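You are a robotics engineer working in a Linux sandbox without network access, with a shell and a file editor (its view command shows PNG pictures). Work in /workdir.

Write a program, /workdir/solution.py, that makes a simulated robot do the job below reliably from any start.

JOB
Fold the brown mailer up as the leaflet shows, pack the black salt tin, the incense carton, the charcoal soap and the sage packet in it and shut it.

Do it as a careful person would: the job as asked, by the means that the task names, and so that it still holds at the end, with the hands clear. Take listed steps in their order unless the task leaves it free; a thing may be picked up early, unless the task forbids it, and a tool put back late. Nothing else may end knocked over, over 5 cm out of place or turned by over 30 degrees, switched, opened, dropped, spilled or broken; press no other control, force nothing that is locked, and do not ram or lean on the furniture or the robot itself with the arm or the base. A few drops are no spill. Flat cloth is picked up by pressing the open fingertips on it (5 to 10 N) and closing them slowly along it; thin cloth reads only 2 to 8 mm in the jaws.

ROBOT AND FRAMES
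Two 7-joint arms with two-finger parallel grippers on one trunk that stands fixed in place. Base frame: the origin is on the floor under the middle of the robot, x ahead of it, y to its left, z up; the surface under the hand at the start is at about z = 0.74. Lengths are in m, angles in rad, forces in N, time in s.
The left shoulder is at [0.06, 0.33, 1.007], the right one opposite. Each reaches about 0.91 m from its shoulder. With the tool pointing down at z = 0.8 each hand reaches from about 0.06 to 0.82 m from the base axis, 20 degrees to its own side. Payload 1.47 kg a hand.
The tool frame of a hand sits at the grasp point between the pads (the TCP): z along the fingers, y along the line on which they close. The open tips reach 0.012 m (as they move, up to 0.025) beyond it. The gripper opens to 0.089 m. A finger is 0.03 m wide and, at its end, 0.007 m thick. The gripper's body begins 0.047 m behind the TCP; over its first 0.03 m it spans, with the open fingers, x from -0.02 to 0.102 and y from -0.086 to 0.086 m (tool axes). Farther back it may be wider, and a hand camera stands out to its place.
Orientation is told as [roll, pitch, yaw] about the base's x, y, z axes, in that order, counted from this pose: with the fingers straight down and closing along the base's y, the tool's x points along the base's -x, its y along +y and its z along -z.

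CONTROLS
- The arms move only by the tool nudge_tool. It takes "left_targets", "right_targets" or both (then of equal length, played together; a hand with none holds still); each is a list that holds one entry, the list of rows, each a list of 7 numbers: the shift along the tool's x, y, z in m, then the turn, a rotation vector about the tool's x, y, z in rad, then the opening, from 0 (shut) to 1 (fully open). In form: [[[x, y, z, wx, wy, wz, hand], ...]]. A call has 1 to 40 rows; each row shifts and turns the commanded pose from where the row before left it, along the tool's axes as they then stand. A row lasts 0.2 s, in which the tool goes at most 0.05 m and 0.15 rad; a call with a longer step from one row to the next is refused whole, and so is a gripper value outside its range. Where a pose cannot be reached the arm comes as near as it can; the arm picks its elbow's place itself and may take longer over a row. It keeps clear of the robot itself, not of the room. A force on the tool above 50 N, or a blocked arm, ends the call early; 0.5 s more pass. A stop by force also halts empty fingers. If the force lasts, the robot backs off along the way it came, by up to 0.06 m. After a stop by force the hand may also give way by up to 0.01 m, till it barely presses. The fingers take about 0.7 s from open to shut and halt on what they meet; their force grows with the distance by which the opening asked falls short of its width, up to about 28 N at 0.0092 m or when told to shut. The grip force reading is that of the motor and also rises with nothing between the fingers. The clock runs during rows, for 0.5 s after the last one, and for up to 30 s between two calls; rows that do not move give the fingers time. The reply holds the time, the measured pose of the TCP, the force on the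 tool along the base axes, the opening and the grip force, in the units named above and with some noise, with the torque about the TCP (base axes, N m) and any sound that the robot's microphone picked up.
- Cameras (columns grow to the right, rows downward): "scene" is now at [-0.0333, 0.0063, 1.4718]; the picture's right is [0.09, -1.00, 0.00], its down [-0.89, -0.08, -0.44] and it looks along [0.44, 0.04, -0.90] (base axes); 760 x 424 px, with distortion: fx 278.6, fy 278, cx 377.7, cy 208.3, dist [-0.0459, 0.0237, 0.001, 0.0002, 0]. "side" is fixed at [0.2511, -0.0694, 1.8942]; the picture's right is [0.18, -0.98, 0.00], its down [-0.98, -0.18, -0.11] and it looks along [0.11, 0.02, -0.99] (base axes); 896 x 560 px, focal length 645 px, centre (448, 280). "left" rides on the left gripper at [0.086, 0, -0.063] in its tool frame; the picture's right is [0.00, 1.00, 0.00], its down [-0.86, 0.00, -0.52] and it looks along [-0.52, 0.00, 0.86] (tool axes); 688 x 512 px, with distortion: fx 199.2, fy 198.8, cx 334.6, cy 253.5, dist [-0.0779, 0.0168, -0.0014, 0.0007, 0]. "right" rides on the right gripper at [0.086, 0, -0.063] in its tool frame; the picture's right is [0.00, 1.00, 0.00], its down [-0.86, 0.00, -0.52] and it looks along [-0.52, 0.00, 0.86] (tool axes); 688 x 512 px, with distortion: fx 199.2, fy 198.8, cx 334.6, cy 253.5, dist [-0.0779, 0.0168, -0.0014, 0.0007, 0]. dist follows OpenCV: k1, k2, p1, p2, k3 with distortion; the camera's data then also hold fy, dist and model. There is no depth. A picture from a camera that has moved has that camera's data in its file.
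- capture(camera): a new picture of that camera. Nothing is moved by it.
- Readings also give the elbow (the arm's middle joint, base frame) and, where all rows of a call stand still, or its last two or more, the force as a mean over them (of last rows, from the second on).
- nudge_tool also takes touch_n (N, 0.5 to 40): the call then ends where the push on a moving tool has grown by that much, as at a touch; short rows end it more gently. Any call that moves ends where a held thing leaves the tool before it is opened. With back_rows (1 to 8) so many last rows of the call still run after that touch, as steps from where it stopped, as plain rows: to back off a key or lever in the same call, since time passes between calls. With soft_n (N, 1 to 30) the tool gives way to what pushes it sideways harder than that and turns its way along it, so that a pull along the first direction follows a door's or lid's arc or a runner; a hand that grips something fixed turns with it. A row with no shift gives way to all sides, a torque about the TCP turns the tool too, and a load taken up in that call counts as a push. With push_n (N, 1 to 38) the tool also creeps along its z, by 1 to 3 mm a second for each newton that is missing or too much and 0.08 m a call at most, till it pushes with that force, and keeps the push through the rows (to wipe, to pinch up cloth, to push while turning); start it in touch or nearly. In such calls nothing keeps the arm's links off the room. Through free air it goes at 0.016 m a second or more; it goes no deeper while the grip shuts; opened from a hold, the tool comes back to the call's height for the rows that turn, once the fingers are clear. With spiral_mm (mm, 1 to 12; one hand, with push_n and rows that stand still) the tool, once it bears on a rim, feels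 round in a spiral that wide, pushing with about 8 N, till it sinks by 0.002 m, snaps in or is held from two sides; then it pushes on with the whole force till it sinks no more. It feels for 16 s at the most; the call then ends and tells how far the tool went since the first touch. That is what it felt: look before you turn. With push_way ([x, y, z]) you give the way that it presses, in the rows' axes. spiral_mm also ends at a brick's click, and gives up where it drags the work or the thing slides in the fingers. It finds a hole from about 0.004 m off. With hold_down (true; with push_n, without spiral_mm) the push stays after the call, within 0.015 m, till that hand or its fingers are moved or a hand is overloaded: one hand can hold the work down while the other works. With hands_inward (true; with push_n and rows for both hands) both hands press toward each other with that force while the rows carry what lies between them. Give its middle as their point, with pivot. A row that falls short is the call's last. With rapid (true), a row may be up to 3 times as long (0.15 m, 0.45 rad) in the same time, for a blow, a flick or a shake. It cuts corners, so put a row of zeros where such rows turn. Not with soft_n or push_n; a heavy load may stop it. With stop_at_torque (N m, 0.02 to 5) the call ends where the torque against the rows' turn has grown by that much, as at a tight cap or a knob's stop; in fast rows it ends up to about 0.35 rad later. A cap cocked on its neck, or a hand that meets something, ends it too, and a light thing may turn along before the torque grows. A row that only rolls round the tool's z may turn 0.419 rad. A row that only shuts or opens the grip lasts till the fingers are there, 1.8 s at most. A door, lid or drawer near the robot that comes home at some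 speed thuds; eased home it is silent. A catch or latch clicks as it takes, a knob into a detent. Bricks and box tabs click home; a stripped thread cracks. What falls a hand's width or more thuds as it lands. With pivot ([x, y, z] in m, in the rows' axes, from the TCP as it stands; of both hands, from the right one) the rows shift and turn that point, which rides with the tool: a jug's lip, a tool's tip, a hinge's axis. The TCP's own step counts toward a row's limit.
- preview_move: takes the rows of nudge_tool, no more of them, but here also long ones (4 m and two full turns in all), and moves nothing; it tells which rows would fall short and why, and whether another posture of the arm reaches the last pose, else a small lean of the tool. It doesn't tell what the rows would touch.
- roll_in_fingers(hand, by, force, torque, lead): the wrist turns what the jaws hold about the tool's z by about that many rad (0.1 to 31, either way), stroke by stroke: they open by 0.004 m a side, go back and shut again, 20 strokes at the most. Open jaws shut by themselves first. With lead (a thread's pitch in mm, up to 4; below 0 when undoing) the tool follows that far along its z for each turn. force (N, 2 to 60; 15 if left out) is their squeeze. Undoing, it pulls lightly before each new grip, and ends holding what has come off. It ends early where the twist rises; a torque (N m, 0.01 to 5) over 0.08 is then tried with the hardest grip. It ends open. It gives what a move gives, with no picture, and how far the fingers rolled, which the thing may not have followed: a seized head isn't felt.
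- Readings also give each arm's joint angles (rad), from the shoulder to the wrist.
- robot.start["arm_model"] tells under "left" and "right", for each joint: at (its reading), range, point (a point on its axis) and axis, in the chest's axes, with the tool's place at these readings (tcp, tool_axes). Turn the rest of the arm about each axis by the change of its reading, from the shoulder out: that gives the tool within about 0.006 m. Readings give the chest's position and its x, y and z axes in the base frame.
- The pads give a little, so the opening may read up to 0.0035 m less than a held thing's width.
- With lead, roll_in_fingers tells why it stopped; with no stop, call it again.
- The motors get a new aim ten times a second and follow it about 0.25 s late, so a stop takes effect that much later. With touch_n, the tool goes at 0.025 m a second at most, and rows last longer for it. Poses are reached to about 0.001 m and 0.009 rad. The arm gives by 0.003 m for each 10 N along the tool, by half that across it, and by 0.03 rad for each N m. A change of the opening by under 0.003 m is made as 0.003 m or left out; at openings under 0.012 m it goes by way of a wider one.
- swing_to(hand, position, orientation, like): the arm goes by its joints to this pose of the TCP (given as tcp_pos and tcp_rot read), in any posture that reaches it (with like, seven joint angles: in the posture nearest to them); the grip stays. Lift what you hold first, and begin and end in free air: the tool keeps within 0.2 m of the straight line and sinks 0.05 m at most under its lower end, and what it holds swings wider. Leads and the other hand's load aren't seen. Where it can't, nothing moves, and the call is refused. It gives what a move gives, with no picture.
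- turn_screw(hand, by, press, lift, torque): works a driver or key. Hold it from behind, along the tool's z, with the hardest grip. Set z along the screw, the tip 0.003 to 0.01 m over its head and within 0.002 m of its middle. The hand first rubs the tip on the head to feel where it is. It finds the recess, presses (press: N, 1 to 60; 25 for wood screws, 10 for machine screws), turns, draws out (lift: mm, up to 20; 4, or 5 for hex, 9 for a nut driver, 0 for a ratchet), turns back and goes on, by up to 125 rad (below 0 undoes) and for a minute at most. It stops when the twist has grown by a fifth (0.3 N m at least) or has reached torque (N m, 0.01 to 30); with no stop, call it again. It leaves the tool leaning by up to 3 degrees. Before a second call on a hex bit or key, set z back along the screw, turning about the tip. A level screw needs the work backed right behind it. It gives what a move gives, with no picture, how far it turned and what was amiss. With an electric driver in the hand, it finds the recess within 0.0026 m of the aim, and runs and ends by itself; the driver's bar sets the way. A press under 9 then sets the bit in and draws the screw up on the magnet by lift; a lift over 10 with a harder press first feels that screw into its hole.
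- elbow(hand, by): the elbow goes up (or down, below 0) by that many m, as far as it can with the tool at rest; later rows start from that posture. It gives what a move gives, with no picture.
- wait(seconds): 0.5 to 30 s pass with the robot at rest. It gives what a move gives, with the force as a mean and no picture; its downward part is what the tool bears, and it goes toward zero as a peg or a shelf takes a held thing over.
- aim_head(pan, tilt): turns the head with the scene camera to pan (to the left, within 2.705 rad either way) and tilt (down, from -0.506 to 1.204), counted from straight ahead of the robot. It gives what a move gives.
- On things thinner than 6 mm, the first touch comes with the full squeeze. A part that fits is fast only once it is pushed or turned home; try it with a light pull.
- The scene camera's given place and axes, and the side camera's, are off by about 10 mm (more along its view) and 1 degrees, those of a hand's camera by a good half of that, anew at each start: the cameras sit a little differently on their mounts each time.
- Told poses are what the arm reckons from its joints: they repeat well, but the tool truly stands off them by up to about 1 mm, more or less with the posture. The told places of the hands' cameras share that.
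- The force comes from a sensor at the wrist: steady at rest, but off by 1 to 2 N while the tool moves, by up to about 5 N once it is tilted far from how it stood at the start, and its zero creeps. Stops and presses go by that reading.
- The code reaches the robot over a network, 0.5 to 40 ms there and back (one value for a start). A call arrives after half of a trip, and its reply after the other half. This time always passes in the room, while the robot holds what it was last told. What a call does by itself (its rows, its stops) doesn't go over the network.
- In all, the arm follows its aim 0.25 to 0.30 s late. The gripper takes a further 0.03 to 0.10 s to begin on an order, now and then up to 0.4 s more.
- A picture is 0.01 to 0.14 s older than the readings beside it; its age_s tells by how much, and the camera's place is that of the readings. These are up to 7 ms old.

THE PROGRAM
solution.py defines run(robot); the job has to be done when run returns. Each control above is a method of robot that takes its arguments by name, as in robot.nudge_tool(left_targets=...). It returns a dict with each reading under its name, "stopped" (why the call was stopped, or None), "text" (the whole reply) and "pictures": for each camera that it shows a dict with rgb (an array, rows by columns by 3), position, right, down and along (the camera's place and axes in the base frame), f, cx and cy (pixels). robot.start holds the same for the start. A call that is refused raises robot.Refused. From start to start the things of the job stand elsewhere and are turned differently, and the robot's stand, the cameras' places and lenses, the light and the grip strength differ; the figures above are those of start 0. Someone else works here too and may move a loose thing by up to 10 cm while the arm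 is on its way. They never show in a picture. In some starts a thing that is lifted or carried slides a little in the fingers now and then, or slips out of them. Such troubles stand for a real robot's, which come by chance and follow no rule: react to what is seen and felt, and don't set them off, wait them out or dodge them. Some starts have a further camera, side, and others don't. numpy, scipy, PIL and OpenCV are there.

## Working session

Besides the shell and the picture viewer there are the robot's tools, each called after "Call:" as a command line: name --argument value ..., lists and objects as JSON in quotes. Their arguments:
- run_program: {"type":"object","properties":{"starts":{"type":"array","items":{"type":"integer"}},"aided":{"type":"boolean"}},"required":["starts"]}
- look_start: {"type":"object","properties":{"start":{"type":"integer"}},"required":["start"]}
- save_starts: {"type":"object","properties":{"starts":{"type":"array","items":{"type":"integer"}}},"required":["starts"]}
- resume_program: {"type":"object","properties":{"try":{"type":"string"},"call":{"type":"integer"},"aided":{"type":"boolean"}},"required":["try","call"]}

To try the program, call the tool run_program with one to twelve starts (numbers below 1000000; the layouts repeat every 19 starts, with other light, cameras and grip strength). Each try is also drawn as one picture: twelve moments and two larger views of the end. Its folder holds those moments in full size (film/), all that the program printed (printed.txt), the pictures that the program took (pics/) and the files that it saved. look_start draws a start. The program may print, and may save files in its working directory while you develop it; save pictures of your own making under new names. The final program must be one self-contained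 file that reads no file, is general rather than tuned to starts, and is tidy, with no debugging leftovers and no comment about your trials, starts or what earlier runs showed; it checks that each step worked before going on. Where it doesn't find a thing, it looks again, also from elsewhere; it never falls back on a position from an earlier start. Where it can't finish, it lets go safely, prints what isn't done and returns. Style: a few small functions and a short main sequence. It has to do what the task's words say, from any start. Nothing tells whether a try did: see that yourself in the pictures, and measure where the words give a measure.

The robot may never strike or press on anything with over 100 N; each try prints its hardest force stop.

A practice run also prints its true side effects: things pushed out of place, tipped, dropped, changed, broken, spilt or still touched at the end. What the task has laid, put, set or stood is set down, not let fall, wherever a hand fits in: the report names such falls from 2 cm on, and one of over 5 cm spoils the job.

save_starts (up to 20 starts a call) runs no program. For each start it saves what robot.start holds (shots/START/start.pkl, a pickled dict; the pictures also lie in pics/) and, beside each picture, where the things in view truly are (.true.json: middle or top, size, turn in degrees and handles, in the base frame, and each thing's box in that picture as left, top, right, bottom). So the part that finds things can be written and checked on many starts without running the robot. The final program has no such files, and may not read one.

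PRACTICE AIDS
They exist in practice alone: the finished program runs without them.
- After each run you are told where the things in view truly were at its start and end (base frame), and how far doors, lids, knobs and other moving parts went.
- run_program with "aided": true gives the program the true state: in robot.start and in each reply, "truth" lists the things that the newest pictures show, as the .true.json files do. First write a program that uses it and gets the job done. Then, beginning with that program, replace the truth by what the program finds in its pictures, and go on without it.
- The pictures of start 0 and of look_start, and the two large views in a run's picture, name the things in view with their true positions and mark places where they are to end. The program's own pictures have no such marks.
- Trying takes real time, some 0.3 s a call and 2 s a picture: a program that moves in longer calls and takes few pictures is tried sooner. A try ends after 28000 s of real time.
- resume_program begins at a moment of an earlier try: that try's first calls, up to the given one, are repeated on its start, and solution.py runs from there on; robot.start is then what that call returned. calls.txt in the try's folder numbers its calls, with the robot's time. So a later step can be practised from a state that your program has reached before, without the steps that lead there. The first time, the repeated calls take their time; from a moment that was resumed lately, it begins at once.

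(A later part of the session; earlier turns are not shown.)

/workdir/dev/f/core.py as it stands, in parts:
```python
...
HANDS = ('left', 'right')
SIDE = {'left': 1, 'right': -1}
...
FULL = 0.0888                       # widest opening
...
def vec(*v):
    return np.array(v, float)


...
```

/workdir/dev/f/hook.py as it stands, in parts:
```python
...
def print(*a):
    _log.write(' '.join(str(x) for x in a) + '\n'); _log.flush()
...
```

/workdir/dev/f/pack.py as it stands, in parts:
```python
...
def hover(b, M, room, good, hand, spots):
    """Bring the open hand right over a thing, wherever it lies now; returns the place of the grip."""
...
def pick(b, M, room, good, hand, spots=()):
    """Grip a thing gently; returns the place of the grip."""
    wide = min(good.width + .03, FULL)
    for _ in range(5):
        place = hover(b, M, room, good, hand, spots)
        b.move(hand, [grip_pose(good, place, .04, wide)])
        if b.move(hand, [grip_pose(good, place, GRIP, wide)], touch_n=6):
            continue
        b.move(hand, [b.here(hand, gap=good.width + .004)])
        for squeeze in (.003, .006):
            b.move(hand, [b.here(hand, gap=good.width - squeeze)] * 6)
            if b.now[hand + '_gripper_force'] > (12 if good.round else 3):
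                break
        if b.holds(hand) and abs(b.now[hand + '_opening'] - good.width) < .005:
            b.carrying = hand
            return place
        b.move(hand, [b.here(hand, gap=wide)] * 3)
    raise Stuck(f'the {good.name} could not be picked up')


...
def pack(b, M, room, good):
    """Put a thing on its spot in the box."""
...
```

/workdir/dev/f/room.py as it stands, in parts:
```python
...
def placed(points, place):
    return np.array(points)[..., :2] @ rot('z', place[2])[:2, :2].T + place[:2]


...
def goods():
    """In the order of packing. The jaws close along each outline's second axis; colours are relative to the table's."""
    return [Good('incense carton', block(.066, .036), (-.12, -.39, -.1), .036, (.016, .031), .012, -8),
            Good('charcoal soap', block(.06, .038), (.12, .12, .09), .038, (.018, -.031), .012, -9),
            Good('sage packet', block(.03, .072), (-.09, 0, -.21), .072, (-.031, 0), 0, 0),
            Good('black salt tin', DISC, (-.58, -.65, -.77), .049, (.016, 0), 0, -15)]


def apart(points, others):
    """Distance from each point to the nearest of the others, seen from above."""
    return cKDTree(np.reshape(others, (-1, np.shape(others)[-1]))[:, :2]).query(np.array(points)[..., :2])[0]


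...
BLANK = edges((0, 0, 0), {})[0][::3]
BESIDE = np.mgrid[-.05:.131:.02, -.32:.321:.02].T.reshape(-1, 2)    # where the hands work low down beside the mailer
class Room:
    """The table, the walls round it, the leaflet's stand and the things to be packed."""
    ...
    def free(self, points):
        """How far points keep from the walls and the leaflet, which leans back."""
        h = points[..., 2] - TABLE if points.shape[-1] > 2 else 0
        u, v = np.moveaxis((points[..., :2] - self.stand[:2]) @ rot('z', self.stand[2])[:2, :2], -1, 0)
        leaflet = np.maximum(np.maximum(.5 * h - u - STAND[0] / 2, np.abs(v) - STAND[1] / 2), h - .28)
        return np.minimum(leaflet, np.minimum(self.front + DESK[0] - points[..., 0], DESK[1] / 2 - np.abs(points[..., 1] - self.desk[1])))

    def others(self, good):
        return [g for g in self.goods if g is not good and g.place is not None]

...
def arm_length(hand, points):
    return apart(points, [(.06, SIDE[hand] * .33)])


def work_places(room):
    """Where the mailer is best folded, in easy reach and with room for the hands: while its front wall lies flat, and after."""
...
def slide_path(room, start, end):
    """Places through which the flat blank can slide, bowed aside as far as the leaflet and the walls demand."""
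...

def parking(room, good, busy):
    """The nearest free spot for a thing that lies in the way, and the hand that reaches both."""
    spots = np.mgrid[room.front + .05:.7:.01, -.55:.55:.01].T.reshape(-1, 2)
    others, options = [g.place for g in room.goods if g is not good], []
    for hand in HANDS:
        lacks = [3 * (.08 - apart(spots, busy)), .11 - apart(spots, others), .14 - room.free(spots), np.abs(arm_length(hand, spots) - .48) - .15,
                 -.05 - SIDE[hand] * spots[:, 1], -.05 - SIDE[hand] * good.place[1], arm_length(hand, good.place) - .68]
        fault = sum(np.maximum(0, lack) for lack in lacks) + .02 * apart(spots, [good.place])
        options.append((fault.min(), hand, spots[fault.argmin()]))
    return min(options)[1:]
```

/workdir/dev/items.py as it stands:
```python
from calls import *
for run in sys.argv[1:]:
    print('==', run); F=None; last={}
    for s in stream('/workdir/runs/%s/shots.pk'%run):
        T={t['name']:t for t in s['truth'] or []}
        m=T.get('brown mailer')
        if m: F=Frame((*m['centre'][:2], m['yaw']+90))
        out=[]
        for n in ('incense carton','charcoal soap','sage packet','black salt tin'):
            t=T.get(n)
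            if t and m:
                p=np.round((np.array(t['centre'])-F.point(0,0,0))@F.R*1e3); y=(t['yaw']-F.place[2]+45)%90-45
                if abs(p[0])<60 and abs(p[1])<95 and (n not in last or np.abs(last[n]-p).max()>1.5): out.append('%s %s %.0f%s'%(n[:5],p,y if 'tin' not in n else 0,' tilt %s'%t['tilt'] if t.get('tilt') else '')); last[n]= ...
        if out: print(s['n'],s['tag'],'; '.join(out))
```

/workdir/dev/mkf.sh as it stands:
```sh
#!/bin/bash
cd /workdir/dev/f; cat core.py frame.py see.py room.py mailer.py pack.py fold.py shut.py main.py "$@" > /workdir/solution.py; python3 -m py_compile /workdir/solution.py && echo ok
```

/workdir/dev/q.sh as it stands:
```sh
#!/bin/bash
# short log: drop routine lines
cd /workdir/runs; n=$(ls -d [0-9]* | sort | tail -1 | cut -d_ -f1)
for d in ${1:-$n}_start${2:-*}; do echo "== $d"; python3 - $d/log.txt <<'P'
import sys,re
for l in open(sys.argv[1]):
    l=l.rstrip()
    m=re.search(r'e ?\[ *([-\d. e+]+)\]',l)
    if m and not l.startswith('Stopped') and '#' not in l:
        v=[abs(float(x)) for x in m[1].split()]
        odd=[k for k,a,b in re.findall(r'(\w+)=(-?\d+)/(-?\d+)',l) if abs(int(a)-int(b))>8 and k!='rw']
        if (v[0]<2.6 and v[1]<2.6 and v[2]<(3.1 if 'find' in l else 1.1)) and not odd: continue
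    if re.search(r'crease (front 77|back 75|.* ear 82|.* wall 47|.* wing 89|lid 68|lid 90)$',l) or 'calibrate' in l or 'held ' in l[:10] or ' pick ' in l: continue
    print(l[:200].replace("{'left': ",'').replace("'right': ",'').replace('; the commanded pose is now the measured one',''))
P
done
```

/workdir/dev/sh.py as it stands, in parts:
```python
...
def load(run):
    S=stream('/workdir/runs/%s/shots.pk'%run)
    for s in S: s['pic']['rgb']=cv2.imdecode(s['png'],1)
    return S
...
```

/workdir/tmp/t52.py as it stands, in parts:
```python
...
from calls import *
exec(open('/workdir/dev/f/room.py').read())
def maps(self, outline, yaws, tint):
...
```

```bash
cd /workdir; cat dev/fake.py | cut -c1-260; ls dev
```

```text
import pickle, sys, numpy as np, box
src=''.join(open('/workdir/dev/f/%s.py'%f).read() for f in 'core frame see room mailer pack fold shut main'.split())
exec(compile(src,'sol','exec'))
np.set_printoptions(suppress=True,precision=2,linewidth=200)
L=pickle.load(open('/workdir/tmp/layouts.pkl','rb'))
_G={}
def cloud(p,R,g):
    k=round(g,2)
    if k not in _G: _G[k]=np.vstack([v[::7] for v in box.gripper(min(k,FULL)).values()])
    return _G[k]@R.T+p
def who():
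    f,out=sys._getframe(2),[]
    while f and f.f_code.co_name!='run':
        if f.f_code.co_name[0] not in '_<' and f.f_code.co_name not in ('go','move','nudge_tool','swing_to','settle','touch','fold_up','make_room','rise','pry','hold_down','check','swing','travel','fold','get_ready'): out.append(f.f_code.co_name)
        f=f.f_back
    return '/'.join(out[::-1][-2:])
class Fake:
    class Refused(Exception): pass
    def __init__(s,n):
        s.start=pickle.load(open('/workdir/shots/%d/start.pkl'%n,'rb')); s.A={h:Arm(s.start['arm_model'][h],np.array(s.start['chest position'])) for h in HANDS}
        s.q={h:np.array(s.start[h+'_joint angles']) for h in HANDS}; s.g={h:FULL for h in HANDS}; s.aim={h:s.A[h].forward(s.q[h])[:2] for h in HANDS}; s.worst={}; s.low=[]; s.t=0; s.n=0
    def note(s,k,v,h):
        key=(k,who()+':'+h[0]); s.worst[key]=min(s.worst.get(key,9),v)
    def check(s,h):
        p,R,J,pts=s.A[h].forward(s.q[h]); X=cloud(p,R,s.g[h]); q=s.q[h]
        s.note('room',s.room.free(X).min(),h); s.note('elbow',(.615-np.abs(pts[3:6,1]-s.room.desk[1])-(.115,.08,.08)).min(),h)
        m=np.minimum(q-s.A[h].range[:,0],s.A[h].range[:,1]-q); s.note('j%d'%(m.argmin()+1),m.min(),h); s.note('ik',-np.linalg.norm(p-s.aim[h][0]),h); s.note('straight',q[3]-.8,h)
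        o=OTHER[h]; Y=cloud(*s.A[o].forward(s.q[o])[:2],s.g[o])
        if np.linalg.norm(p-Y[0])<.35: s.note('hands',cKDTree(Y).query(X)[0].min(),h)
        lo=X[X[:,2]<TABLE+.028]; w=who()
        if s.M is not None and s.M.angles.get('right lining')==90 and any(k in w for k in ('pack','pick','bring','put_in','hover')):
            if not hasattr(s,'tree'):
                E=[]
                for n,(Q,t) in panels(s.M.place,s.M.angles).items():
                    e=EDGES[n][0]; E+=[(e.mean(0)+(e-e.mean(0))*k)@Q.T+t for k in (1,.8,.6,.4,.2)]
                s.tree=cKDTree(np.vstack(E))
            if np.abs(s.M.R.T@(p-s.M.point(0,0,0)))[:2].max()>.1: s.note('box',s.tree.query(X)[0].min(),h)
        if len(lo) and not any(k in w for k in('pick','set_down','park','pack','carry','hover')):
            if s.M is not None and 'slide' not in w: s.low.append((lo[::3]-s.M.point(0,0,0))@s.M.R)
            for g in s.room.goods:
                if g.place is not None: s.note('goods',apart(lo,placed(along(g.outline,.01)[0],g.place)).min(),h)
    def reply(s,stopped=None):
        s.n+=1; r={'stopped':stopped,'heard':'click'}
        for h in HANDS:
            p,R=s.A[h].forward(s.q[h])[:2]; z=p[2]+R[2,2]*reach(s.g[h])-TABLE
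            r.update({h+'_tcp_pos':p,h+'_tcp_rot':Rotation.from_matrix(R@DOWN).as_euler('xyz'),h+'_force':[0,0,max(0,(.003-z)*2400)],h+'_opening':s.g[h]+.001,h+'_joint angles':s.q[h],h+'_gripper_force':13})
        return r
    def nudge_tool(s,touch_n=None,**k):
        T={h:k[h+'_targets'][0] for h in HANDS if h+'_targets' in k}; s.t+=.5
        for i in range(len(list(T.values())[0])):
            s.t+=.2
            for h,rows in T.items():
                r=np.array(rows[i]); assert np.linalg.norm(r[:3])<=.05 and np.linalg.norm(r[3:6])<=.15,(who(),r)
                p,R=s.aim[h]; P,Q=s.aim[h]=p+R@r[:3],R@turned(r[3:6]); s.g[h]=r[6]*FULL
                if np.abs(r[:6]).max()<1e-7: continue
                for _ in range(3):
                    a,B,J,pts=s.A[h].forward(s.q[h]); s.q[h]=s.q[h]+J.T@np.linalg.solve(J@J.T+1e-5*np.eye(6),np.r_[P-a,rotvec(Q@B.T)])
                s.check(h)
        if touch_n and 'hold_ears' in who(): return s.reply('touch')
        if touch_n:
            for h in T:
                p,R=s.aim[h]; z=p[2]+R[2,2]*reach(s.g[h])-TABLE
                if z<.002:
                    P=p+(0,0,.002-z); s.aim[h]=P,R
                    for _ in range(3):
                        a,B,J,pts=s.A[h].forward(s.q[h]); s.q[h]=s.q[h]+J.T@np.linalg.solve(J@J.T+1e-5*np.eye(6),np.r_[P-a,rotvec(R@B.T)])
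                    if h==list(T)[-1]: return s.reply('touch')
        return s.reply()
    def swing_to(s,hand,position,orientation,like):
        q0=s.q[hand].copy(); s.t+=2
        if sys._getframe(2).f_code.co_name=='travel': s.note('tuck',-np.abs(like-q0).max(),hand)
        for t in np.linspace(0,1,14)[1:]:
            s.q[hand]=q0+(np.array(like)-q0)*t; s.aim[hand]=s.A[hand].forward(s.q[hand])[:2]; s.check(hand)
        s.note('ik',-np.linalg.norm(s.aim[hand][0]-position),hand)
        return s.reply()
    def wait(s,seconds): return s.reply()
def trial(n):
    p,desk,stand,G=L[n]; F=Fake(n); F.M=None
    R=Room.__new__(Room); R.desk=desk.copy(); R.desk[0]=np.round((desk[0]-.29)/.05)*.05+.29; R.front=R.desk[0]-.29; R.stand=stand+(R.desk[0]-desk[0],0,0)*np.array([.5,0,0]); R.goods=goods(); F.room=R
    state={'p':p.copy()}; g=globals()
    Hands.view=lambda s,h:None
    def init(s,*a): s.__dict__=R.__dict__
    Room.__init__=init
    Room.find=lambda s,good,*a,**k: tuple(G[good.name] if good.place is None else good.place)
    def look(s,e=(),*a,**k):
        s.angles.update(e); F.M=s
        if s.angles.get('tuck')==9 and not state.get('d'): state['d']=1; s.place=s.place+(-.006,-.005,0)
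        if 'make_room' in sys._getframe(1).f_code.co_name: state['p']=s.place
    Mailer.look=look
    def search(v,a,pl,sp):
        if 'calibrate' not in who()+sys._getframe(1).f_code.co_name: state['p']=pl
        return state['p']
    g['search_mailer']=search; g['fit_mailer']=lambda v,p,a,*x,**k:(1,p); g['crease_angle']=lambda v,p,a,n,m:a[n]
    g['pry']=lambda *a:pry_once(*a)
    if 'patch' in g: patch(F)
    run(F)
    lim={'room':.012,'elbow':.02,'joint':.12,'ik':-.002,'goods':.015,'hands':.0015,'box':.02}
    print(n,F.M.place,'%.2f'%R.front,'t %d n %d'%(F.t,F.n),' '.join('%s[%s]=%.0f'%(*k,v*1e3) for k,v in F.worst.items() if v<lim.get(k[0],.11) and (k[0]!='tuck' or v<-.25)),flush=True)
    return F
if __name__=='__main__':
    for n in map(int,sys.argv[1:]): F=trial(n)
    pickle.dump(np.vstack(F.low),open('/workdir/tmp/low.pkl','wb'))
box.py
calls.py
core.py
data.py
dbg.py
dry.sh
ds.py
e1.py
e10.py
e11.py
e12.py
e13.py
e14.py
e15.py
e16.py
e17.py
e18.py
e19.py
e2.py
e20.py
e21.py
e22.py
e23.py
e24.py
e3.py
e4.py
e5.py
e6.py
e7.py
e8.py
e9.py
f
fake.py
fold.py
frame.py
items.py
jl.py
keep
kin.py
l.sh
last.sh
lib0.py
log.sh
mk.sh
mkf.sh
mont.py
pack.py
py
q.sh
res.py
rollstat.py
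room.py
see.py
sh.py
shut.py
simik.py
t.py
t1.py
vis.py
```

```bash
cd /workdir; cat > dev/parkt.py <<'E'
# planning-only test of parking on the 19 layouts and on remixed ones
import pickle, sys, numpy as np
src=''.join(open('/workdir/dev/f/%s.py'%f).read() for f in 'core frame see room mailer pack'.split())
exec(compile(src,'sol','exec'))
np.set_printoptions(suppress=True,precision=2,linewidth=200)
L=pickle.load(open('/workdir/tmp/layouts.pkl','rb'))
def mk(n):
    p,desk,stand,G=L[n]
    R=Room.__new__(Room); R.desk=desk.copy(); R.desk[0]=np.round((desk[0]-.29)/.05)*.05+.29; R.front=R.desk[0]-.29; R.stand=stand+(R.desk[0]-desk[0],0,0)*np.array([.5,0,0]); R.goods=goods()
    for g in R.goods: g.place=np.array(G[g.name])
    return p.copy(),R
if __name__=='__main__':
  for n in range(19):
    p,room=mk(n); first,later=work_places(room)
    path=slide_path(room,p,first); busy=np.vstack([placed(BLANK,q) for q in path]+[placed(BESIDE,later)])
    s='%2d front %.2f wallL %.2f wallR %.2f later %s:'%(n,room.front,room.desk[1]+.615,room.desk[1]-.615,later[:2])
    for _ in range(6):
        w=[g for g in room.goods if apart(g.place,busy)<.06]
        if not w: break
        g=w[0]; h,spot=parking(room,g,busy); g.place=vec(*spot,0)
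        s+=' | %s %s%s b%.0f o%.0f w%.0f'%(g.name[:4],h[0],spot,apart(spot,busy)*100,apart(spot,[o.place for o in room.others(g)])*100,room.free(spot)*100)
    print(s)
E
dev/py dev/parkt.py
```

```text
 0 front 0.20 wallL 0.59 wallR -0.64 later [0.4  0.13]: | ince l[0.61 0.43] b8 o29 w16 | blac l[0.65 0.33] b8 o11 w13
 1 front 0.30 wallL 0.54 wallR -0.69 later [0.39 0.04]: | ince l[0.68 0.25] b8 o14 w20 | blac l[0.6  0.33] b8 o11 w21
 2 front 0.20 wallL 0.54 wallR -0.69 later [0.39 0.04]: | ince l[0.62 0.25] b8 o31 w16 | sage r[ 0.38 -0.41] b13 o12 w15 | blac l[0.6  0.36] b8 o11 w18
 3 front 0.20 wallL 0.55 wallR -0.68 later [0.39 0.04]: | ince l[0.6  0.26] b8 o31 w18 | blac l[0.6  0.37] b8 o11 w18
 4 front 0.30 wallL 0.50 wallR -0.73 later [0.39 0.04]: | ince l[0.6 0.3] b8 o11 w20 | blac l[0.69 0.36] b17 o11 w14
 5 front 0.20 wallL 0.66 wallR -0.57 later [0.4  0.07]: | char r[ 0.39 -0.33] b8 o15 w15 | sage r[ 0.4  -0.44] b19 o11 w13 | blac l[0.4  0.47] b8 o23 w19
 6 front 0.20 wallL 0.53 wallR -0.70 later [0.39 0.04]: | ince l[0.6  0.37] b8 o34 w16
 7 front 0.30 wallL 0.64 wallR -0.59 later [0.39 0.04]: | ince l[0.38 0.44] b8 o14 w20 | char r[ 0.39 -0.36] b8 o12 w23 | sage r[ 0.5  -0.36] b8 o11 w16 | blac l[0.49 0.44] b8 o11 w20
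 8 front 0.20 wallL 0.54 wallR -0.69 later [0.38 0.03]: | ince l[0.59 0.25] b8 o33 w19 | blac l[0.59 0.36] b8 o11 w18
 9 front 0.20 wallL 0.58 wallR -0.65 later [0.39 0.04]: | ince l[0.41 0.44] b8 o12 w14 | blac l[0.52 0.44] b8 o11 w14
10 front 0.25 wallL 0.50 wallR -0.73 later [0.39 0.04]: | ince l[0.6 0.3] b8 o20 w20 | blac l[0.69 0.36] b17 o11 w14
11 front 0.30 wallL 0.54 wallR -0.69 later [0.39 0.04]: | ince l[0.67 0.25] b8 o27 w21 | sage r[ 0.5  -0.36] b8 o11 w14 | blac l[0.6  0.34] b8 o11 w20
12 front 0.30 wallL 0.54 wallR -0.69 later [0.39 0.04]: | sage r[ 0.4  -0.36] b8 o20 w25 | blac l[0.6  0.33] b8 o12 w21
13 front 0.25 wallL 0.69 wallR -0.54 later [0.41 0.08]: | char r[ 0.44 -0.32] b8 o19 w14 | sage r[ 0.38 -0.41] b17 o11 w13 | blac l[0.62 0.3 ] b8 o33 w21
14 front 0.20 wallL 0.49 wallR -0.74 later [0.39 0.04]: | ince l[0.63 0.36] b8 o41 w13 | blac l[0.38 0.44] b8 o26 w5
15 front 0.25 wallL 0.64 wallR -0.59 later [0.39 0.05]: | ince l[0.45 0.45] b8 o18 w19 | char r[ 0.43 -0.37] b10 o11 w14 | sage r[ 0.37 -0.45] b18 o10 w14 | blac l[0.35 0.5 ] b13 o11 w14
16 front 0.30 wallL 0.70 wallR -0.53 later [0.41 0.08]: | char r[ 0.47 -0.32] b8 o33 w18 | sage l[0.61 0.45] b8 o16 w25 | blac l[0.48 0.48] b8 o11 w22
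17 front 0.25 wallL 0.64 wallR -0.59 later [0.39 0.05]: | char r[ 0.39 -0.35] b8 o11 w21 | sage r[ 0.45 -0.45] b18 o12 w14
18 front 0.25 wallL 0.59 wallR -0.64 later [0.39 0.04]: | ince l[0.63 0.32] b8 o32 w20 | char r[ 0.47 -0.36] b8 o11 w14 | blac l[0.38 0.44] b8 o28 w15
```

```bash
cd /workdir; python3 - <<'E'
p='dev/f/room.py'; s=open(p).read()
s=s[:s.index("def parking(room, good, busy):")]+'''def parking(room, good, busy):
    """A hand, and a free spot for a thing that lies in the way; a spot in the middle if only the far hand has room for it."""
    spots = np.mgrid[room.front + .05:.7:.01, -.55:.55:.01].T.reshape(-1, 2)
    crowded = 3 * (.11 - apart(spots, [g.place for g in room.others(good)]))

    def best(hand, *lacks):
        lacks += crowded, .14 - room.free(spots), np.abs(arm_length(hand, spots) - .48) - .15, -.05 - SIDE[hand] * spots[:, 1]
        fault = np.maximum(0, lacks).sum(0) + .02 * apart(spots, [good.place])
        return fault.min(), hand, spots[fault.argmin()]

    near, far = (best(hand, 3 * (.08 - apart(spots, busy))) for hand in (HANDS if good.place[1] > 0 else HANDS[::-1]))
    if abs(good.place[1]) < .05 and arm_length(far[1], good.place) < .68:
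        return min(near, far)[1:]
    return (near if near[0] < far[0] + .015 else best(near[1], np.abs(spots[:, 1])))[1:]
'''
open(p,'w').write(s)
p='dev/f/pack.py'; s=open(p).read()
s=s.replace('''    """Grip a thing gently; returns the place of the grip."""
    wide = min(good.width + .03, FULL)
    for _ in range(5):
        place = hover(b, M, room, good, hand, spots)
''','''    """Grip a thing gently, with less play round it if a finger lands on a neighbour; returns the place of the grip."""
    for play in (.03, .03, .014, .007, .014):
        place, wide = hover(b, M, room, good, hand, spots), min(good.width + play, FULL)
''')
open(p,'w').write(s)
E
dev/py dev/parkt.py; dev/py -c "
import pickle,numpy as np
np.set_printoptions(suppress=True,precision=2,linewidth=200)
L=pickle.load(open('/workdir/tmp/layouts.pkl','rb'))
for n in range(19):
    p,d,s,G=L[n]; print(n,p,d[:2],s,*[k[:4]+str(np.array(v)[:2]) for k,v in G.items()])"
```

```text
 0 front 0.20 wallL 0.59 wallR -0.64 later [0.4  0.13]: | ince l[0.61 0.43] b8 o29 w16 | blac l[0.65 0.33] b8 o11 w13
 1 front 0.30 wallL 0.54 wallR -0.69 later [0.39 0.04]: | ince l[0.68 0.25] b8 o14 w20 | blac l[0.6  0.33] b8 o11 w21
 2 front 0.20 wallL 0.54 wallR -0.69 later [0.39 0.04]: | ince l[0.62 0.25] b8 o31 w16 | sage r[ 0.38 -0.41] b13 o12 w15 | blac l[0.6  0.36] b8 o11 w18
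 3 front 0.20 wallL 0.55 wallR -0.68 later [0.39 0.04]: | ince l[0.6  0.26] b8 o31 w18 | blac l[0.6  0.37] b8 o11 w18
 4 front 0.30 wallL 0.50 wallR -0.73 later [0.39 0.04]: | ince l[0.6 0.3] b8 o11 w20 | blac l[0.69 0.36] b17 o11 w14
 5 front 0.20 wallL 0.66 wallR -0.57 later [0.4  0.07]: | char r[ 0.39 -0.33] b8 o15 w15 | sage r[ 0.4  -0.44] b19 o11 w13 | blac l[0.4  0.47] b8 o23 w19
 6 front 0.20 wallL 0.53 wallR -0.70 later [0.39 0.04]: | ince l[0.6  0.37] b8 o34 w16
 7 front 0.30 wallL 0.64 wallR -0.59 later [0.39 0.04]: | ince l[0.38 0.44] b8 o14 w20 | char r[ 0.39 -0.36] b8 o12 w23 | sage r[ 0.5  -0.36] b8 o11 w16 | blac l[0.49 0.44] b8 o11 w20
 8 front 0.20 wallL 0.54 wallR -0.69 later [0.38 0.03]: | ince l[0.59 0.25] b8 o33 w19 | blac l[0.59 0.36] b8 o11 w18
 9 front 0.20 wallL 0.58 wallR -0.65 later [0.39 0.04]: | ince l[0.41 0.44] b8 o12 w14 | blac l[0.52 0.44] b8 o11 w14
10 front 0.25 wallL 0.50 wallR -0.73 later [0.39 0.04]: | ince l[0.6 0.3] b8 o20 w20 | blac l[0.69 0.36] b17 o11 w14
11 front 0.30 wallL 0.54 wallR -0.69 later [0.39 0.04]: | ince l[0.67 0.25] b8 o27 w21 | sage r[ 0.5  -0.36] b8 o11 w14 | blac l[0.6  0.34] b8 o11 w20
12 front 0.30 wallL 0.54 wallR -0.69 later [0.39 0.04]: | sage r[ 0.4  -0.36] b8 o20 w25 | blac l[0.6  0.33] b8 o12 w21
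13 front 0.25 wallL 0.69 wallR -0.54 later [0.41 0.08]: | char r[ 0.44 -0.32] b8 o19 w14 | sage r[ 0.38 -0.41] b17 o11 w13 | blac l[0.62 0.3 ] b8 o33 w21
14 front 0.20 wallL 0.49 wallR -0.74 later [0.39 0.04]: | ince l[0.63 0.36] b8 o41 w13 | blac l[0.26 0.  ] b0 o34 w31 | blac r[ 0.34 -0.51] b23 o12 w22
15 front 0.25 wallL 0.64 wallR -0.59 later [0.39 0.05]: | ince l[0.45 0.45] b8 o18 w19 | char r[ 0.43 -0.37] b10 o11 w14 | sage r[ 0.36 -0.46] b19 o11 w13 | blac l[0.35 0.5 ] b13 o11 w14
16 front 0.30 wallL 0.70 wallR -0.53 later [0.41 0.08]: | char r[ 0.47 -0.32] b8 o33 w18 | sage l[0.61 0.45] b8 o16 w25 | blac l[0.48 0.48] b8 o11 w22
17 front 0.25 wallL 0.64 wallR -0.59 later [0.39 0.05]: | char r[ 0.39 -0.35] b8 o11 w21 | sage r[ 0.45 -0.45] b18 o12 w14
18 front 0.25 wallL 0.59 wallR -0.64 later [0.39 0.04]: | ince l[0.63 0.32] b8 o32 w20 | char r[ 0.47 -0.36] b8 o11 w14 | blac l[0.38 0.44] b8 o28 w15
0 [ 0.39 -0.    0.  ] [ 0.47 -0.02] [ 0.58 -0.39 16.  ] ince[0.32 0.43] char[ 0.36 -0.3 ] sage[ 0.31 -0.4 ] blac[0.35 0.3 ]
1 [ 0.42 -0.02 -8.  ] [ 0.57 -0.07] [ 0.7  -0.42  0.  ] ince[0.73 0.15] char[ 0.42 -0.45] sage[ 0.52 -0.35] blac[0.57 0.16]
2 [ 0.32 -0.06 23.  ] [ 0.49 -0.08] [ 0.62 -0.42  4.  ] ince[0.57 0.17] char[ 0.26 -0.42] sage[ 0.45 -0.32] blac[0.32 0.22]
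3 [ 0.38 -0.08 26.  ] [ 0.48 -0.07] [ 0.63 -0.41  4.  ] ince[0.55 0.24] char[ 0.34 -0.41] sage[ 0.42 -0.38] blac[0.29 0.2 ]
4 [  0.48  -0.07 -26.  ] [ 0.59 -0.11] [ 0.76 -0.48  0.  ] ince[0.49 0.22] char[ 0.4  -0.41] sage[ 0.54 -0.43] blac[0.62 0.19]
5 [ 0.35  0.07 -7.  ] [0.49 0.04] [ 0.63 -0.31  0.  ] ince[0.59 0.34] char[ 0.36 -0.28] sage[ 0.4  -0.18] blac[0.4  0.37]
6 [  0.34  -0.03 -15.  ] [ 0.48 -0.08] [ 0.62 -0.45  0.  ] ince[0.46 0.37] char[ 0.42 -0.36] sage[ 0.27 -0.43] blac[0.28 0.28]
7 [ 0.43  0.04 -6.  ] [0.6  0.02] [ 0.76 -0.35  0.  ] ince[0.35 0.28] char[ 0.36 -0.28] sage[ 0.5  -0.31] blac[0.47 0.34]
8 [ 0.32 -0.03 14.  ] [ 0.48 -0.07] [ 0.58 -0.43 -2.  ] ince[0.52 0.2 ] char[ 0.3  -0.42] sage[ 0.41 -0.46] blac[0.26 0.27]
9 [ 0.4   0.01 -2.  ] [ 0.47 -0.03] [ 0.64 -0.4  -2.  ] ince[0.26 0.19] char[ 0.26 -0.26] sage[ 0.38 -0.39] blac[0.33 0.36]
10 [  0.41  -0.19 117.  ] [ 0.53 -0.11] [ 0.7  -0.45  2.  ] ince[0.37 0.24] char[ 0.54 -0.34] sage[ 0.4  -0.41] blac[0.41 0.34]
11 [  0.46  -0.04 -21.  ] [ 0.58 -0.08] [ 0.73 -0.48  0.  ] ince[0.66 0.18] char[ 0.39 -0.35] sage[ 0.52 -0.25] blac[0.4 0.2]
12 [  0.41  -0.05 -16.  ] [ 0.58 -0.07] [ 0.75 -0.45  4.  ] ince[0.67 0.24] char[ 0.59 -0.43] sage[ 0.4  -0.33] blac[0.55 0.24]
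13 [  0.39   0.1  -14.  ] [0.53 0.08] [ 0.67 -0.33 -4.  ] ince[0.39 0.53] char[ 0.52 -0.26] sage[ 0.3  -0.19] blac[0.59 0.29]
14 [  0.48   0.14 -78.  ] [ 0.48 -0.12] [ 0.65 -0.51 -2.  ] ince[0.42 0.32] char[ 0.29 -0.34] sage[ 0.43 -0.43] blac[0.26 0.18]
15 [  0.46   0.1  -24.  ] [0.53 0.03] [ 0.66 -0.34  0.  ] ince[0.45 0.36] char[ 0.43 -0.24] sage[ 0.34 -0.3 ] blac[0.34 0.31]
16 [  0.58   0.19 -70.  ] [0.59 0.08] [ 0.75 -0.31  4.  ] ince[0.37 0.51] char[ 0.47 -0.15] sage[0.41 0.  ] blac[0.45 0.41]
17 [0.41 0.06 2.  ] [0.53 0.02] [ 0.69 -0.34  0.  ] ince[0.62 0.28] char[ 0.38 -0.25] sage[ 0.48 -0.29] blac[0.42 0.46]
18 [ 0.45 -0.02 99.  ] [ 0.54 -0.03] [ 0.71 -0.38 -2.  ] ince[0.61 0.3 ] char[ 0.5  -0.29] sage[ 0.38 -0.42] blac[0.32 0.41]
```

```bash
cd /workdir; cat > dev/parkr.py <<'E'
from parkt import *
rng=np.random.default_rng(int(sys.argv[1]))
bad=0;rel=0;N=int(sys.argv[2])
for it in range(N):
    while True:
        _,room=mk(rng.integers(19)); m=rng.integers(19); p,r2=mk(m)
        p=p+np.r_[(room.desk-r2.desk)[:2]+rng.normal(0,.015,2),rng.normal(0,8)]
        B=placed(BLANK,p)
        if room.free(B).min()>.005 and B[:,0].min()>room.front-.02: break
    area=np.vstack([B,(B+p[:2])/2]); ok=True
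    for g in room.goods: g.place=None
    for g in room.goods:
        s=1 if g.name[0] in 'ib' else -1
        for _ in range(3000):
            q=vec(rng.uniform(room.front+.05,.72),p[1]+s*rng.uniform(.15,.45),rng.uniform(0,180))
            if apart(q,area)>.05 and room.free(q[:2])>.1 and apart(q,[(0,0,0)]+[o.place for o in room.others(g)])>.1 and abs(q[1])<.53: g.place=q; break
        else: ok=False
    if not ok: continue
    first,later=work_places(room)
    path=slide_path(room,p,first); busy=np.vstack([placed(BLANK,q) for q in path]+[placed(BESIDE,later)])
    s='%2d front %.2f wallL %.2f p %s later %s:'%(it,room.front,room.desk[1]+.615,p,later[:2]); flag=False
    for k in range(12):
        w=[g for g in room.goods if apart(g.place,busy)<.06]
        if not w: break
        g=w[0]; h,spot=parking(room,g,busy); g.place=vec(*spot,0); b,o,w=apart(spot,busy)*100,apart(spot,[o.place for o in room.others(g)])*100,room.free(spot)*100
        s+=' | %s %s%s b%.0f o%.0f w%.0f a%.0f'%(g.name[:4],h[0],spot,b,o,w,arm_length(h,spot)*100); rel+=b<6; flag|=o<9.5 or w<11 or k>6 or not .3<arm_length(h,spot)<.68
    if flag: print(s); bad+=1
print('bad',bad,'relays',rel,'of',N)
E
cd dev; (./py parkr.py 1 50 > ../tmp/a.txt 2>&1 & ./py parkr.py 2 50 > ../tmp/b.txt 2>&1; wait); cut -c1-330 ../tmp/a.txt ../tmp/b.txt
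```

```text
 1 front 0.20 wallL 0.54 p [  0.51   0.2  -72.7 ] later [0.38 0.03]: | char r[ 0.34 -0.51] b22 o32 w15 a33 | sage r[ 0.35 -0.4 ] b11 o11 w14 a30
30 front 0.20 wallL 0.59 p [  0.5    0.24 -66.95] later [0.4  0.13]: | ince l[0.66 0.47] b8 o33 w12 a62 | sage r[ 0.37 -0.47] b28 o38 w14 a34 | blac l[0.34 0.  ] b0 o13 w23 a43 | blac r[ 0.38 -0.36] b17 o11 w10 a32
bad 2 relays 4 of 50
32 front 0.20 wallL 0.54 p [  0.48   0.2  -74.5 ] later [0.38 0.03]: | ince l[0.63 0.4 ] b8 o15 w14 a57 | char r[ 0.34 -0.51] b22 o53 w15 a33 | sage r[ 0.35 -0.4 ] b11 o11 w14 a30 | blac l[0.48 0.43] b8 o15 w11 a43
bad 1 relays 6 of 50
```

```bash
cd /workdir; dev/mkf.sh hook.py
```

```text
ok
```

Call:
run_program --starts '[52,71,39,41]' --aided true

```text
start 52: the program ran to its end; ended at 1231 s after 714 calls; force stops 0; side effects: none; picture: runs/105_start52/film.png
truly, at the start (base frame, m): brown mailer middle [0.483, 0.144, 0.741], turned -168.0 degrees; black salt tin middle [0.262, 0.178, 0.749], turned 31.0 degrees; brown mailer inside top [0.484, 0.14, 0.743], turned -168.0 degrees; incense carton middle [0.421, 0.324, 0.749], turned -134.0 degrees; charcoal soap middle [0.294, -0.34, 0.749], turned -161.0 degrees; sage packet middle [0.431, -0.434, 0.749], turned 169.0 degrees; brown mailer front wall middle [0.465, 0.229, 0.741], turned to 0.0 degrees (shut 90.0, open 0.0); brown mailer right front ear middle [0.353, 0.205, 0.741], turned to -0.0 degrees (shut 90.0, open 0.0); brown mailer left front ear middle [0.578, 0.252, 0.741], turned to -0.0 degrees (shut 90.0, open 0.0); brown mailer right outer wall middle [0.361, 0.118, 0.741], turned to -0.0 degrees (shut 90.0, open 0.0); brown mailer left outer wall middle [0.605, 0.169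, 0.741], turned to -0.0 degrees (shut 90.0, open 0.0); brown mailer right wall top middle [0.327, 0.111, 0.741], turned to 0.0 degrees (shut 90.0, open 0.0); brown mailer right lid wing middle [0.416, -0.049, 0.741], turned to 0.0 degrees (shut 90.0, open 0.0); brown mailer back wall middle [0.501, 0.057, 0.741], turned to -0.0 degrees (shut 90.0, open 0.0); brown mailer tuck flap middle [0.536, -0.108, 0.741], turned to -0.0 degrees (shut 90.0, open 0.0); brown mailer left wall top middle [0.639, 0.177, 0.741], turned to 0.0 degrees (shut 90.0, open 0.0)
truly, at the end (base frame, m): brown mailer middle [0.383, 0.039, 0.741], turned -93.0 degrees; brown mailer inside top [0.387, 0.038, 0.743], turned -93.0 degrees; brown mailer right wall top middle [0.378, -0.051, 0.804], turned to 93.2 degrees (shut 90.0, open 0.0); brown mailer left wall top middle [0.388, 0.129, 0.804], turned to 93.2 degrees (shut 90.0, open 0.0); brown mailer right outer wall middle [0.378, -0.055, 0.773], turned to 89.6 degrees (shut 90.0, open 0.0); brown mailer left outer wall middle [0.388, 0.132, 0.773], turned to 89.6 degrees (shut 90.0, open 0.0); brown mailer right lid wing middle [0.38, -0.043, 0.779], turned to 89.7 degrees (shut 90.0, open 0.0); brown mailer right inner wall middle [0.378, -0.048, 0.773], turned to 86.1 degrees (shut 90.0, open 0.0); brown mailer left inner wall middle [0.387, 0.125, 0.773], turned to 86.1 degrees (shut 90.0, open 0.0); brown mailer lid middle [0.384, 0.039, 0.802], turned to 91.5 degrees (shut 90.0, open 0.0); brown mailer front wall middle [0.326, 0.042, 0.773], turned to 89.6 degrees (shut 90.0, open 0.0); brown mailer tuck flap middle [0.329, 0.041, 0.772], turned to 88.1 degrees (shut 90.0, open 0.0); brown mailer back wall middle [0.439, 0.036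, 0.773], turned to 90.8 degrees (shut 90.0, open 0.0); leaflet middle [0.648, -0.506, 0.873], turned -93.0 degrees
truly, parts that move: brown mailer front wall turns from 90 (shut) to 0 (open) degrees: 0 at the start, 0 to 139.9 on the way, 89.6 at the end; brown mailer right front ear turns from 90 (shut) to 0 (open) degrees: -0 at the start, -10.3 to 125.3 on the way, 89.5 at the end; brown mailer left front ear turns from 90 (shut) to 0 (open) degrees: -0 at the start, -10.3 to 129.9 on the way, 89.5 at the end; brown mailer right outer wall turns from 90 (shut) to 0 (open) degrees: -0 at the start, -0 to 91.7 on the way, 89.6 at the end; brown mailer left outer wall turns from 90 (shut) to 0 (open) degrees: -0 at the start, -0 to 91.1 on the way, 89.6 at the end; brown mailer right wall top turns from 90 (shut) to 0 (open) degrees: 0 at the start, -0.3 to 98.4 on the way, 93.2 at the end; brown mailer right lid wing turns from 90 (shut) to 0 (open) degrees: 0 at the start, -0.9 to 89.8 on the way, 89.7 at the end; brown mailer back wall turns from 90 (shut) to 0 (open) degrees: -0 at the start, -0 to 91.2 on the way, 90.8 at the end

start 71: the program ran to its end; ended at 1247 s after 737 calls; force stops 0; side effects: none; picture: runs/105_start71/film.png
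truly, at the start (base frame, m): brown mailer middle [0.483, 0.144, 0.741], turned -168.0 degrees; black salt tin middle [0.262, 0.178, 0.749], turned 31.0 degrees; brown mailer inside top [0.484, 0.14, 0.743], turned -168.0 degrees; incense carton middle [0.42, 0.324, 0.749], turned -134.0 degrees; charcoal soap middle [0.294, -0.34, 0.749], turned -160.0 degrees; sage packet middle [0.431, -0.434, 0.749], turned 169.0 degrees; brown mailer right lid wing middle [0.416, -0.049, 0.741], turned to 0.0 degrees (shut 90.0, open 0.0); brown mailer tuck flap middle [0.536, -0.108, 0.741], turned to -0.0 degrees (shut 90.0, open 0.0); brown mailer front wall middle [0.465, 0.23, 0.741], turned to 0.0 degrees (shut 90.0, open 0.0); brown mailer lid middle [0.519, -0.027, 0.741], turned to -0.0 degrees (shut 90.0, open 0.0); brown mailer right front ear middle [0.352, 0.205, 0.741], turned to -0.0 degrees (shut 90.0, open 0.0); brown mailer right outer wall middle [0.361, 0.118, 0.741], turned to -0.0 degrees (shut 90.0, open 0.0); brown mailer right wall top middle [0.326, 0.111, 0.741], turned to 0.0 degrees (shut 90.0, open 0.0); brown mailer back wall middle [0.501, 0.058, 0.741], turned to -0.0 degrees (shut 90.0, open 0.0); brown mailer right back ear middle [0.388, 0.035, 0.741], turned to 0.0 degrees (shut 90.0, open 0.0); brown mailer right inner wall middle [0.293, 0.104, 0.741], turned to 0.0 degrees (shut 90.0, open 0.0)
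truly, at the end (base frame, m): brown mailer middle [0.381, 0.041, 0.741], turned -92.0 degrees; brown mailer inside top [0.385, 0.04, 0.743], turned -92.0 degrees; brown mailer left wall top middle [0.384, 0.131, 0.804], turned to 93.3 degrees (shut 90.0, open 0.0); brown mailer right wall top middle [0.377, -0.05, 0.804], turned to 94.0 degrees (shut 90.0, open 0.0); brown mailer left outer wall middle [0.384, 0.134, 0.773], turned to 89.6 degrees (shut 90.0, open 0.0); brown mailer right outer wall middle [0.377, -0.053, 0.773], turned to 89.6 degrees (shut 90.0, open 0.0); brown mailer left lid wing middle [0.385, 0.122, 0.779], turned to 91.1 degrees (shut 90.0, open 0.0); brown mailer right lid wing middle [0.379, -0.042, 0.779], turned to 89.8 degrees (shut 90.0, open 0.0); brown mailer left inner wall middle [0.384, 0.127, 0.773], turned to 86.0 degrees (shut 90.0, open 0.0); brown mailer right inner wall middle [0.378, -0.046, 0.773], turned to 85.3 degrees (shut 90.0, open 0.0); brown mailer lid middle [0.381, 0.04, 0.802], turned to 91.5 degrees (shut 90.0, open 0.0); brown mailer front wall middle [0.324, 0.043, 0.773], turned to 89.6 degrees (shut 90.0, open 0.0); brown mailer tuck flap middle [0.327, 0.042, 0.772], turned to 88.1 degrees (shut 90.0, open 0.0); brown mailer back wall middle [0.437, 0.038, 0.773], turned to 90.9 degrees (shut 90.0, open 0.0); leaflet middle [0.648, -0.506, 0.873], turned -93.0 degrees
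truly, parts that move: brown mailer right lid wing turns from 90 (shut) to 0 (open) degrees: 0 at the start, -0.8 to 89.9 on the way, 89.8 at the end; brown mailer tuck flap turns from 90 (shut) to 0 (open) degrees: -0 at the start, -0 to 107.2 on the way, 88.1 at the end; brown mailer front wall turns from 90 (shut) to 0 (open) degrees: 0 at the start, 0 to 141.1 on the way, 89.6 at the end; brown mailer lid turns from 90 (shut) to 0 (open) degrees: -0 at the start, -2.3 to 91.5 on the way, 91.5 at the end; brown mailer right front ear turns from 90 (shut) to 0 (open) degrees: -0 at the start, -12.8 to 126.7 on the way, 89.5 at the end; brown mailer right outer wall turns from 90 (shut) to 0 (open) degrees: -0 at the start, -0 to 90.9 on the way, 89.6 at the end; brown mailer right wall top turns from 90 (shut) to 0 (open) degrees: 0 at the start, -0.3 to 98.4 on the way, 94 at the end; brown mailer back wall turns from 90 (shut) to 0 (open) degrees: -0 at the start, -0 to 91.2 on the way, 90.9 at the end

start 39: the program ran to its end; ended at 1130 s after 663 calls; force stops 0; side effects: none; picture: runs/105_start39/film.png
truly, at the start (base frame, m): brown mailer middle [0.419, -0.018, 0.741], turned -98.0 degrees; black salt tin middle [0.571, 0.159, 0.749], turned 100.0 degrees; brown mailer inside top [0.423, -0.019, 0.743], turned -98.0 degrees; incense carton middle [0.728, 0.147, 0.749], turned 42.0 degrees; charcoal soap middle [0.416, -0.448, 0.749], turned 25.0 degrees; sage packet middle [0.523, -0.347, 0.749], turned 99.0 degrees; brown mailer left wall top middle [0.44, 0.14, 0.741], turned to 0.0 degrees (shut 90.0, open 0.0); brown mailer left inner wall middle [0.445, 0.174, 0.741], turned to 0.0 degrees (shut 90.0, open 0.0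); brown mailer left outer wall middle [0.435, 0.106, 0.741], turned to -0.0 degrees (shut 90.0, open 0.0); brown mailer right inner wall middle [0.393, -0.21, 0.741], turned to 0.0 degrees (shut 90.0, open 0.0); brown mailer right wall top middle [0.397, -0.177, 0.741], turned to 0.0 degrees (shut 90.0, open 0.0); brown mailer left front ear middle [0.348, 0.107, 0.741], turned to -0.0 degrees (shut 90.0, open 0.0); brown mailer right outer wall middle [0.402, -0.142, 0.741], turned to -0.0 degrees (shut 90.0, open 0.0); brown mailer left back ear middle [0.52, 0.084, 0.741], turned to 0.0 degrees (shut 90.0, open 0.0); brown mailer right back ear middle [0.489, -0.144, 0.741], turned to 0.0 degrees (shut 90.0, open 0.0); brown mailer right lid wing middle [0.578, -0.146, 0.741], turned to 0.0 degrees (shut 90.0, open 0.0)
truly, at the end (base frame, m): brown mailer middle [0.382, 0.033, 0.741], turned -91.0 degrees; brown mailer inside top [0.386, 0.033, 0.743], turned -91.0 degrees; brown mailer right wall top middle [0.38, -0.057, 0.804], turned to 93.3 degrees (shut 90.0, open 0.0); brown mailer left wall top middle [0.385, 0.123, 0.804], turned to 93.2 degrees (shut 90.0, open 0.0); brown mailer right outer wall middle [0.38, -0.06, 0.773], turned to 89.6 degrees (shut 90.0, open 0.0); brown mailer left outer wall middle [0.385, 0.127, 0.773], turned to 89.6 degrees (shut 90.0, open 0.0); brown mailer right lid wing middle [0.382, -0.048, 0.779], turned to 91.9 degrees (shut 90.0, open 0.0); brown mailer right inner wall middle [0.38, -0.053, 0.773], turned to 86.1 degrees (shut 90.0, open 0.0); brown mailer left inner wall middle [0.385, 0.12, 0.773], turned to 86.1 degrees (shut 90.0, open 0.0); brown mailer lid middle [0.383, 0.033, 0.802], turned to 91.5 degrees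 (shut 90.0, open 0.0); brown mailer front wall middle [0.326, 0.035, 0.773], turned to 89.5 degrees (shut 90.0, open 0.0); brown mailer tuck flap middle [0.329, 0.035, 0.772], turned to 88.1 degrees (shut 90.0, open 0.0); brown mailer back wall middle [0.438, 0.032, 0.773], turned to 90.9 degrees (shut 90.0, open 0.0); leaflet middle [0.716, -0.421, 0.873], turned -91.0 degrees
truly, parts that move: brown mailer left wall top turns from 90 (shut) to 0 (open) degrees: 0 at the start, -0.2 to 98.5 on the way, 93.2 at the end; brown mailer left inner wall turns from 90 (shut) to 0 (open) degrees: 0 at the start, 0 to 100.8 on the way, 86.1 at the end; brown mailer left outer wall turns from 90 (shut) to 0 (open) degrees: -0 at the start, -0 to 91.2 on the way, 89.6 at the end; brown mailer right inner wall turns from 90 (shut) to 0 (open) degrees: 0 at the start, 0 to 103.3 on the way, 86.1 at the end; brown mailer right wall top turns from 90 (shut) to 0 (open) degrees: 0 at the start, -0.3 to 98.4 on the way, 93.3 at the end; brown mailer left front ear turns from 90 (shut) to 0 (open) degrees: -0 at the start, -9.3 to 126 on the way, 89.5 at the end; brown mailer right outer wall turns from 90 (shut) to 0 (open) degrees: -0 at the start, -0 to 91.1 on the way, 89.6 at the end; brown mailer left back ear turns from 90 (shut) to 0 (open) degrees: 0 at the start, -1.2 to 133.9 on the way, 89.5 at the end

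start 41: the program ran to its end; ended at 1158 s after 664 calls; force stops 0; side effects: none; picture: runs/105_start41/film.png
truly, at the start (base frame, m): brown mailer middle [0.382, -0.084, 0.741], turned -64.0 degrees; black salt tin middle [0.293, 0.201, 0.749], turned 53.0 degrees; brown mailer inside top [0.386, -0.082, 0.743], turned -64.0 degrees; incense carton middle [0.548, 0.236, 0.749], turned -92.0 degrees; charcoal soap middle [0.345, -0.413, 0.749], turned -131.0 degrees; sage packet middle [0.417, -0.383, 0.749], turned 86.0 degrees; leaflet middle [0.64, -0.422, 0.873], turned -89.0 degrees; brown mailer left lid wing middle [0.493, 0.088, 0.741], turned to 0.0 degrees (shut 90.0, open 0.0); brown mailer left back ear middle [0.409, 0.057, 0.741], turned to 0.0 degrees (shut 90.0, open 0.0); brown mailer right inner wall middle [0.468, -0.258, 0.741], turned to 0.0 degrees (shut 90.0, open 0.0); brown mailer lid middle [0.539, -0.007, 0.741], turned to -0.0 degrees (shut 90.0, open 0.0); brown mailer back wall middle [0.462, -0.045, 0.741], turned to -0.0 degrees (shut 90.0, open 0.0); brown mailer left outer wall middle [0.327, 0.028, 0.741], turned to -0.0 degrees (shut 90.0, open 0.0); brown mailer left wall top middle [0.312, 0.059, 0.741], turned to 0.0 degrees (shut 90.0, open 0.0); brown mailer right wall top middle [0.453, -0.228, 0.741], turned to 0.0 degrees (shut 90.0, open 0.0); brown mailer left inner wall middle [0.297, 0.09, 0.741], turned to 0.0 degrees (shut 90.0, open 0.0)
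truly, at the end (base frame, m): brown mailer middle [0.381, 0.031, 0.741], turned -90.0 degrees; brown mailer inside top [0.385, 0.031, 0.743], turned -90.0 degrees; brown mailer right wall top middle [0.38, -0.059, 0.804], turned to 94.0 degrees (shut 90.0, open 0.0); brown mailer left wall top middle [0.381, 0.121, 0.804], turned to 93.3 degrees (shut 90.0, open 0.0); brown mailer right outer wall middle [0.38, -0.063, 0.773], turned to 89.6 degrees (shut 90.0, open 0.0); brown mailer left outer wall middle [0.381, 0.125, 0.773], turned to 89.6 degrees (shut 90.0, open 0.0); brown mailer right lid wing middle [0.382, -0.051, 0.779], turned to 89.0 degrees (shut 90.0, open 0.0); brown mailer right inner wall middle [0.38, -0.055, 0.773], turned to 85.3 degrees (shut 90.0, open 0.0); brown mailer left inner wall middle [0.381, 0.117, 0.773], turned to 86.0 degrees (shut 90.0, open 0.0); brown mailer lid middle [0.381, 0.031, 0.802], turned to 91.5 degrees (shut 90.0, open 0.0); brown mailer front wall middle [0.324, 0.031, 0.773], turned to 89.6 degrees (shut 90.0, open 0.0); brown mailer tuck flap middle [0.327, 0.031, 0.772], turned to 88.1 degrees (shut 90.0, open 0.0); brown mailer back wall middle [0.437, 0.031, 0.773], turned to 90.8 degrees (shut 90.0, open 0.0); leaflet middle [0.64, -0.422, 0.873], turned -89.0 degrees
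truly, parts that move: brown mailer left lid wing turns from 90 (shut) to 0 (open) degrees: 0 at the start, -1.2 to 89.4 on the way, 89.3 at the end; brown mailer left back ear turns from 90 (shut) to 0 (open) degrees: 0 at the start, -1.2 to 134.7 on the way, 89.5 at the end; brown mailer right inner wall turns from 90 (shut) to 0 (open) degrees: 0 at the start, 0 to 99.4 on the way, 85.3 at the end; brown mailer lid turns from 90 (shut) to 0 (open) degrees: -0 at the start, -2.8 to 91.5 on the way, 91.5 at the end; brown mailer back wall turns from 90 (shut) to 0 (open) degrees: -0 at the start, -0 to 91.2 on the way, 90.8 at the end; brown mailer left outer wall turns from 90 (shut) to 0 (open) degrees: -0 at the start, -0 to 91.1 on the way, 89.6 at the end; brown mailer left wall top turns from 90 (shut) to 0 (open) degrees: 0 at the start, -0.2 to 99.4 on the way, 93.3 at the end; brown mailer right wall top turns from 90 (shut) to 0 (open) degrees: 0 at the start, -0.3 to 98.7 on the way, 94 at the end
```

```bash
cd /workdir; dev/q.sh 105 | grep -v -E "crease tuck|slide|click, click|^work|shut e"; dev/py dev/items.py 105_start52 105_start71 105_start39 105_start41 | grep -v put_in; cp -r dev/f dev/keep/f105
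```

```text
== 105_start39
630 shut/tuck_in e[-0.6  0.9 -1.2] back=90/89
== 105_start41
== 105_start52
== 105_start71
207 pry slipped
== 105_start52
540 pack/pick/hover incen [16. 32. 12.] 1
567 pack/pick/hover incen [17. 53. 12.] -1; charc [ 19. -56.  12.] 1
590 pack/pick/hover sage  [-31.  -1.  12.] 1
622 shut/fold_wing/hold_wall black [13. -0. 13.] 0
== 105_start71
564 pack/pick/hover incen [16. 33. 12.] 0
591 pack/pick/hover incen [17. 54. 12.] -2; charc [ 18. -55.  12.] 1
614 pack/pick/hover sage  [-30.   1.  12.] 2
645 shut/fold_wing/hold_wall black [13. -1. 13.] 0
661 shut charc [ 20. -55.  12.] 1
717 shut charc [ 20. -57.  12.] 1
== 105_start39
493 pack/pick/hover incen [15. 33. 12.] 0
520 pack/pick/hover incen [17. 52. 12.] -3; charc [ 21. -58.  12.] 1
543 pack/pick/hover sage  [-31.  -1.  12.] 1
574 shut/fold_wing/hold_wall incen [17. 54. 13.] -2; black [14.  1. 13.] 0
655 shut incen [19. 55. 12.] -2
== 105_start41
494 pack/pick/hover incen [15. 32. 12.] -1
521 pack/pick/hover incen [17. 54. 12.] -2; charc [ 20. -55.  12.] 1
544 pack/pick/hover sage  [-32.   0.  12.] 0
575 shut/fold_wing/hold_wall black [13.  0. 13.] 0
603 shut/fold_wing/hold_wall incen [15. 54. 12.] -1
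630 shut/tuck_in incen [17. 54. 12.] -2
```

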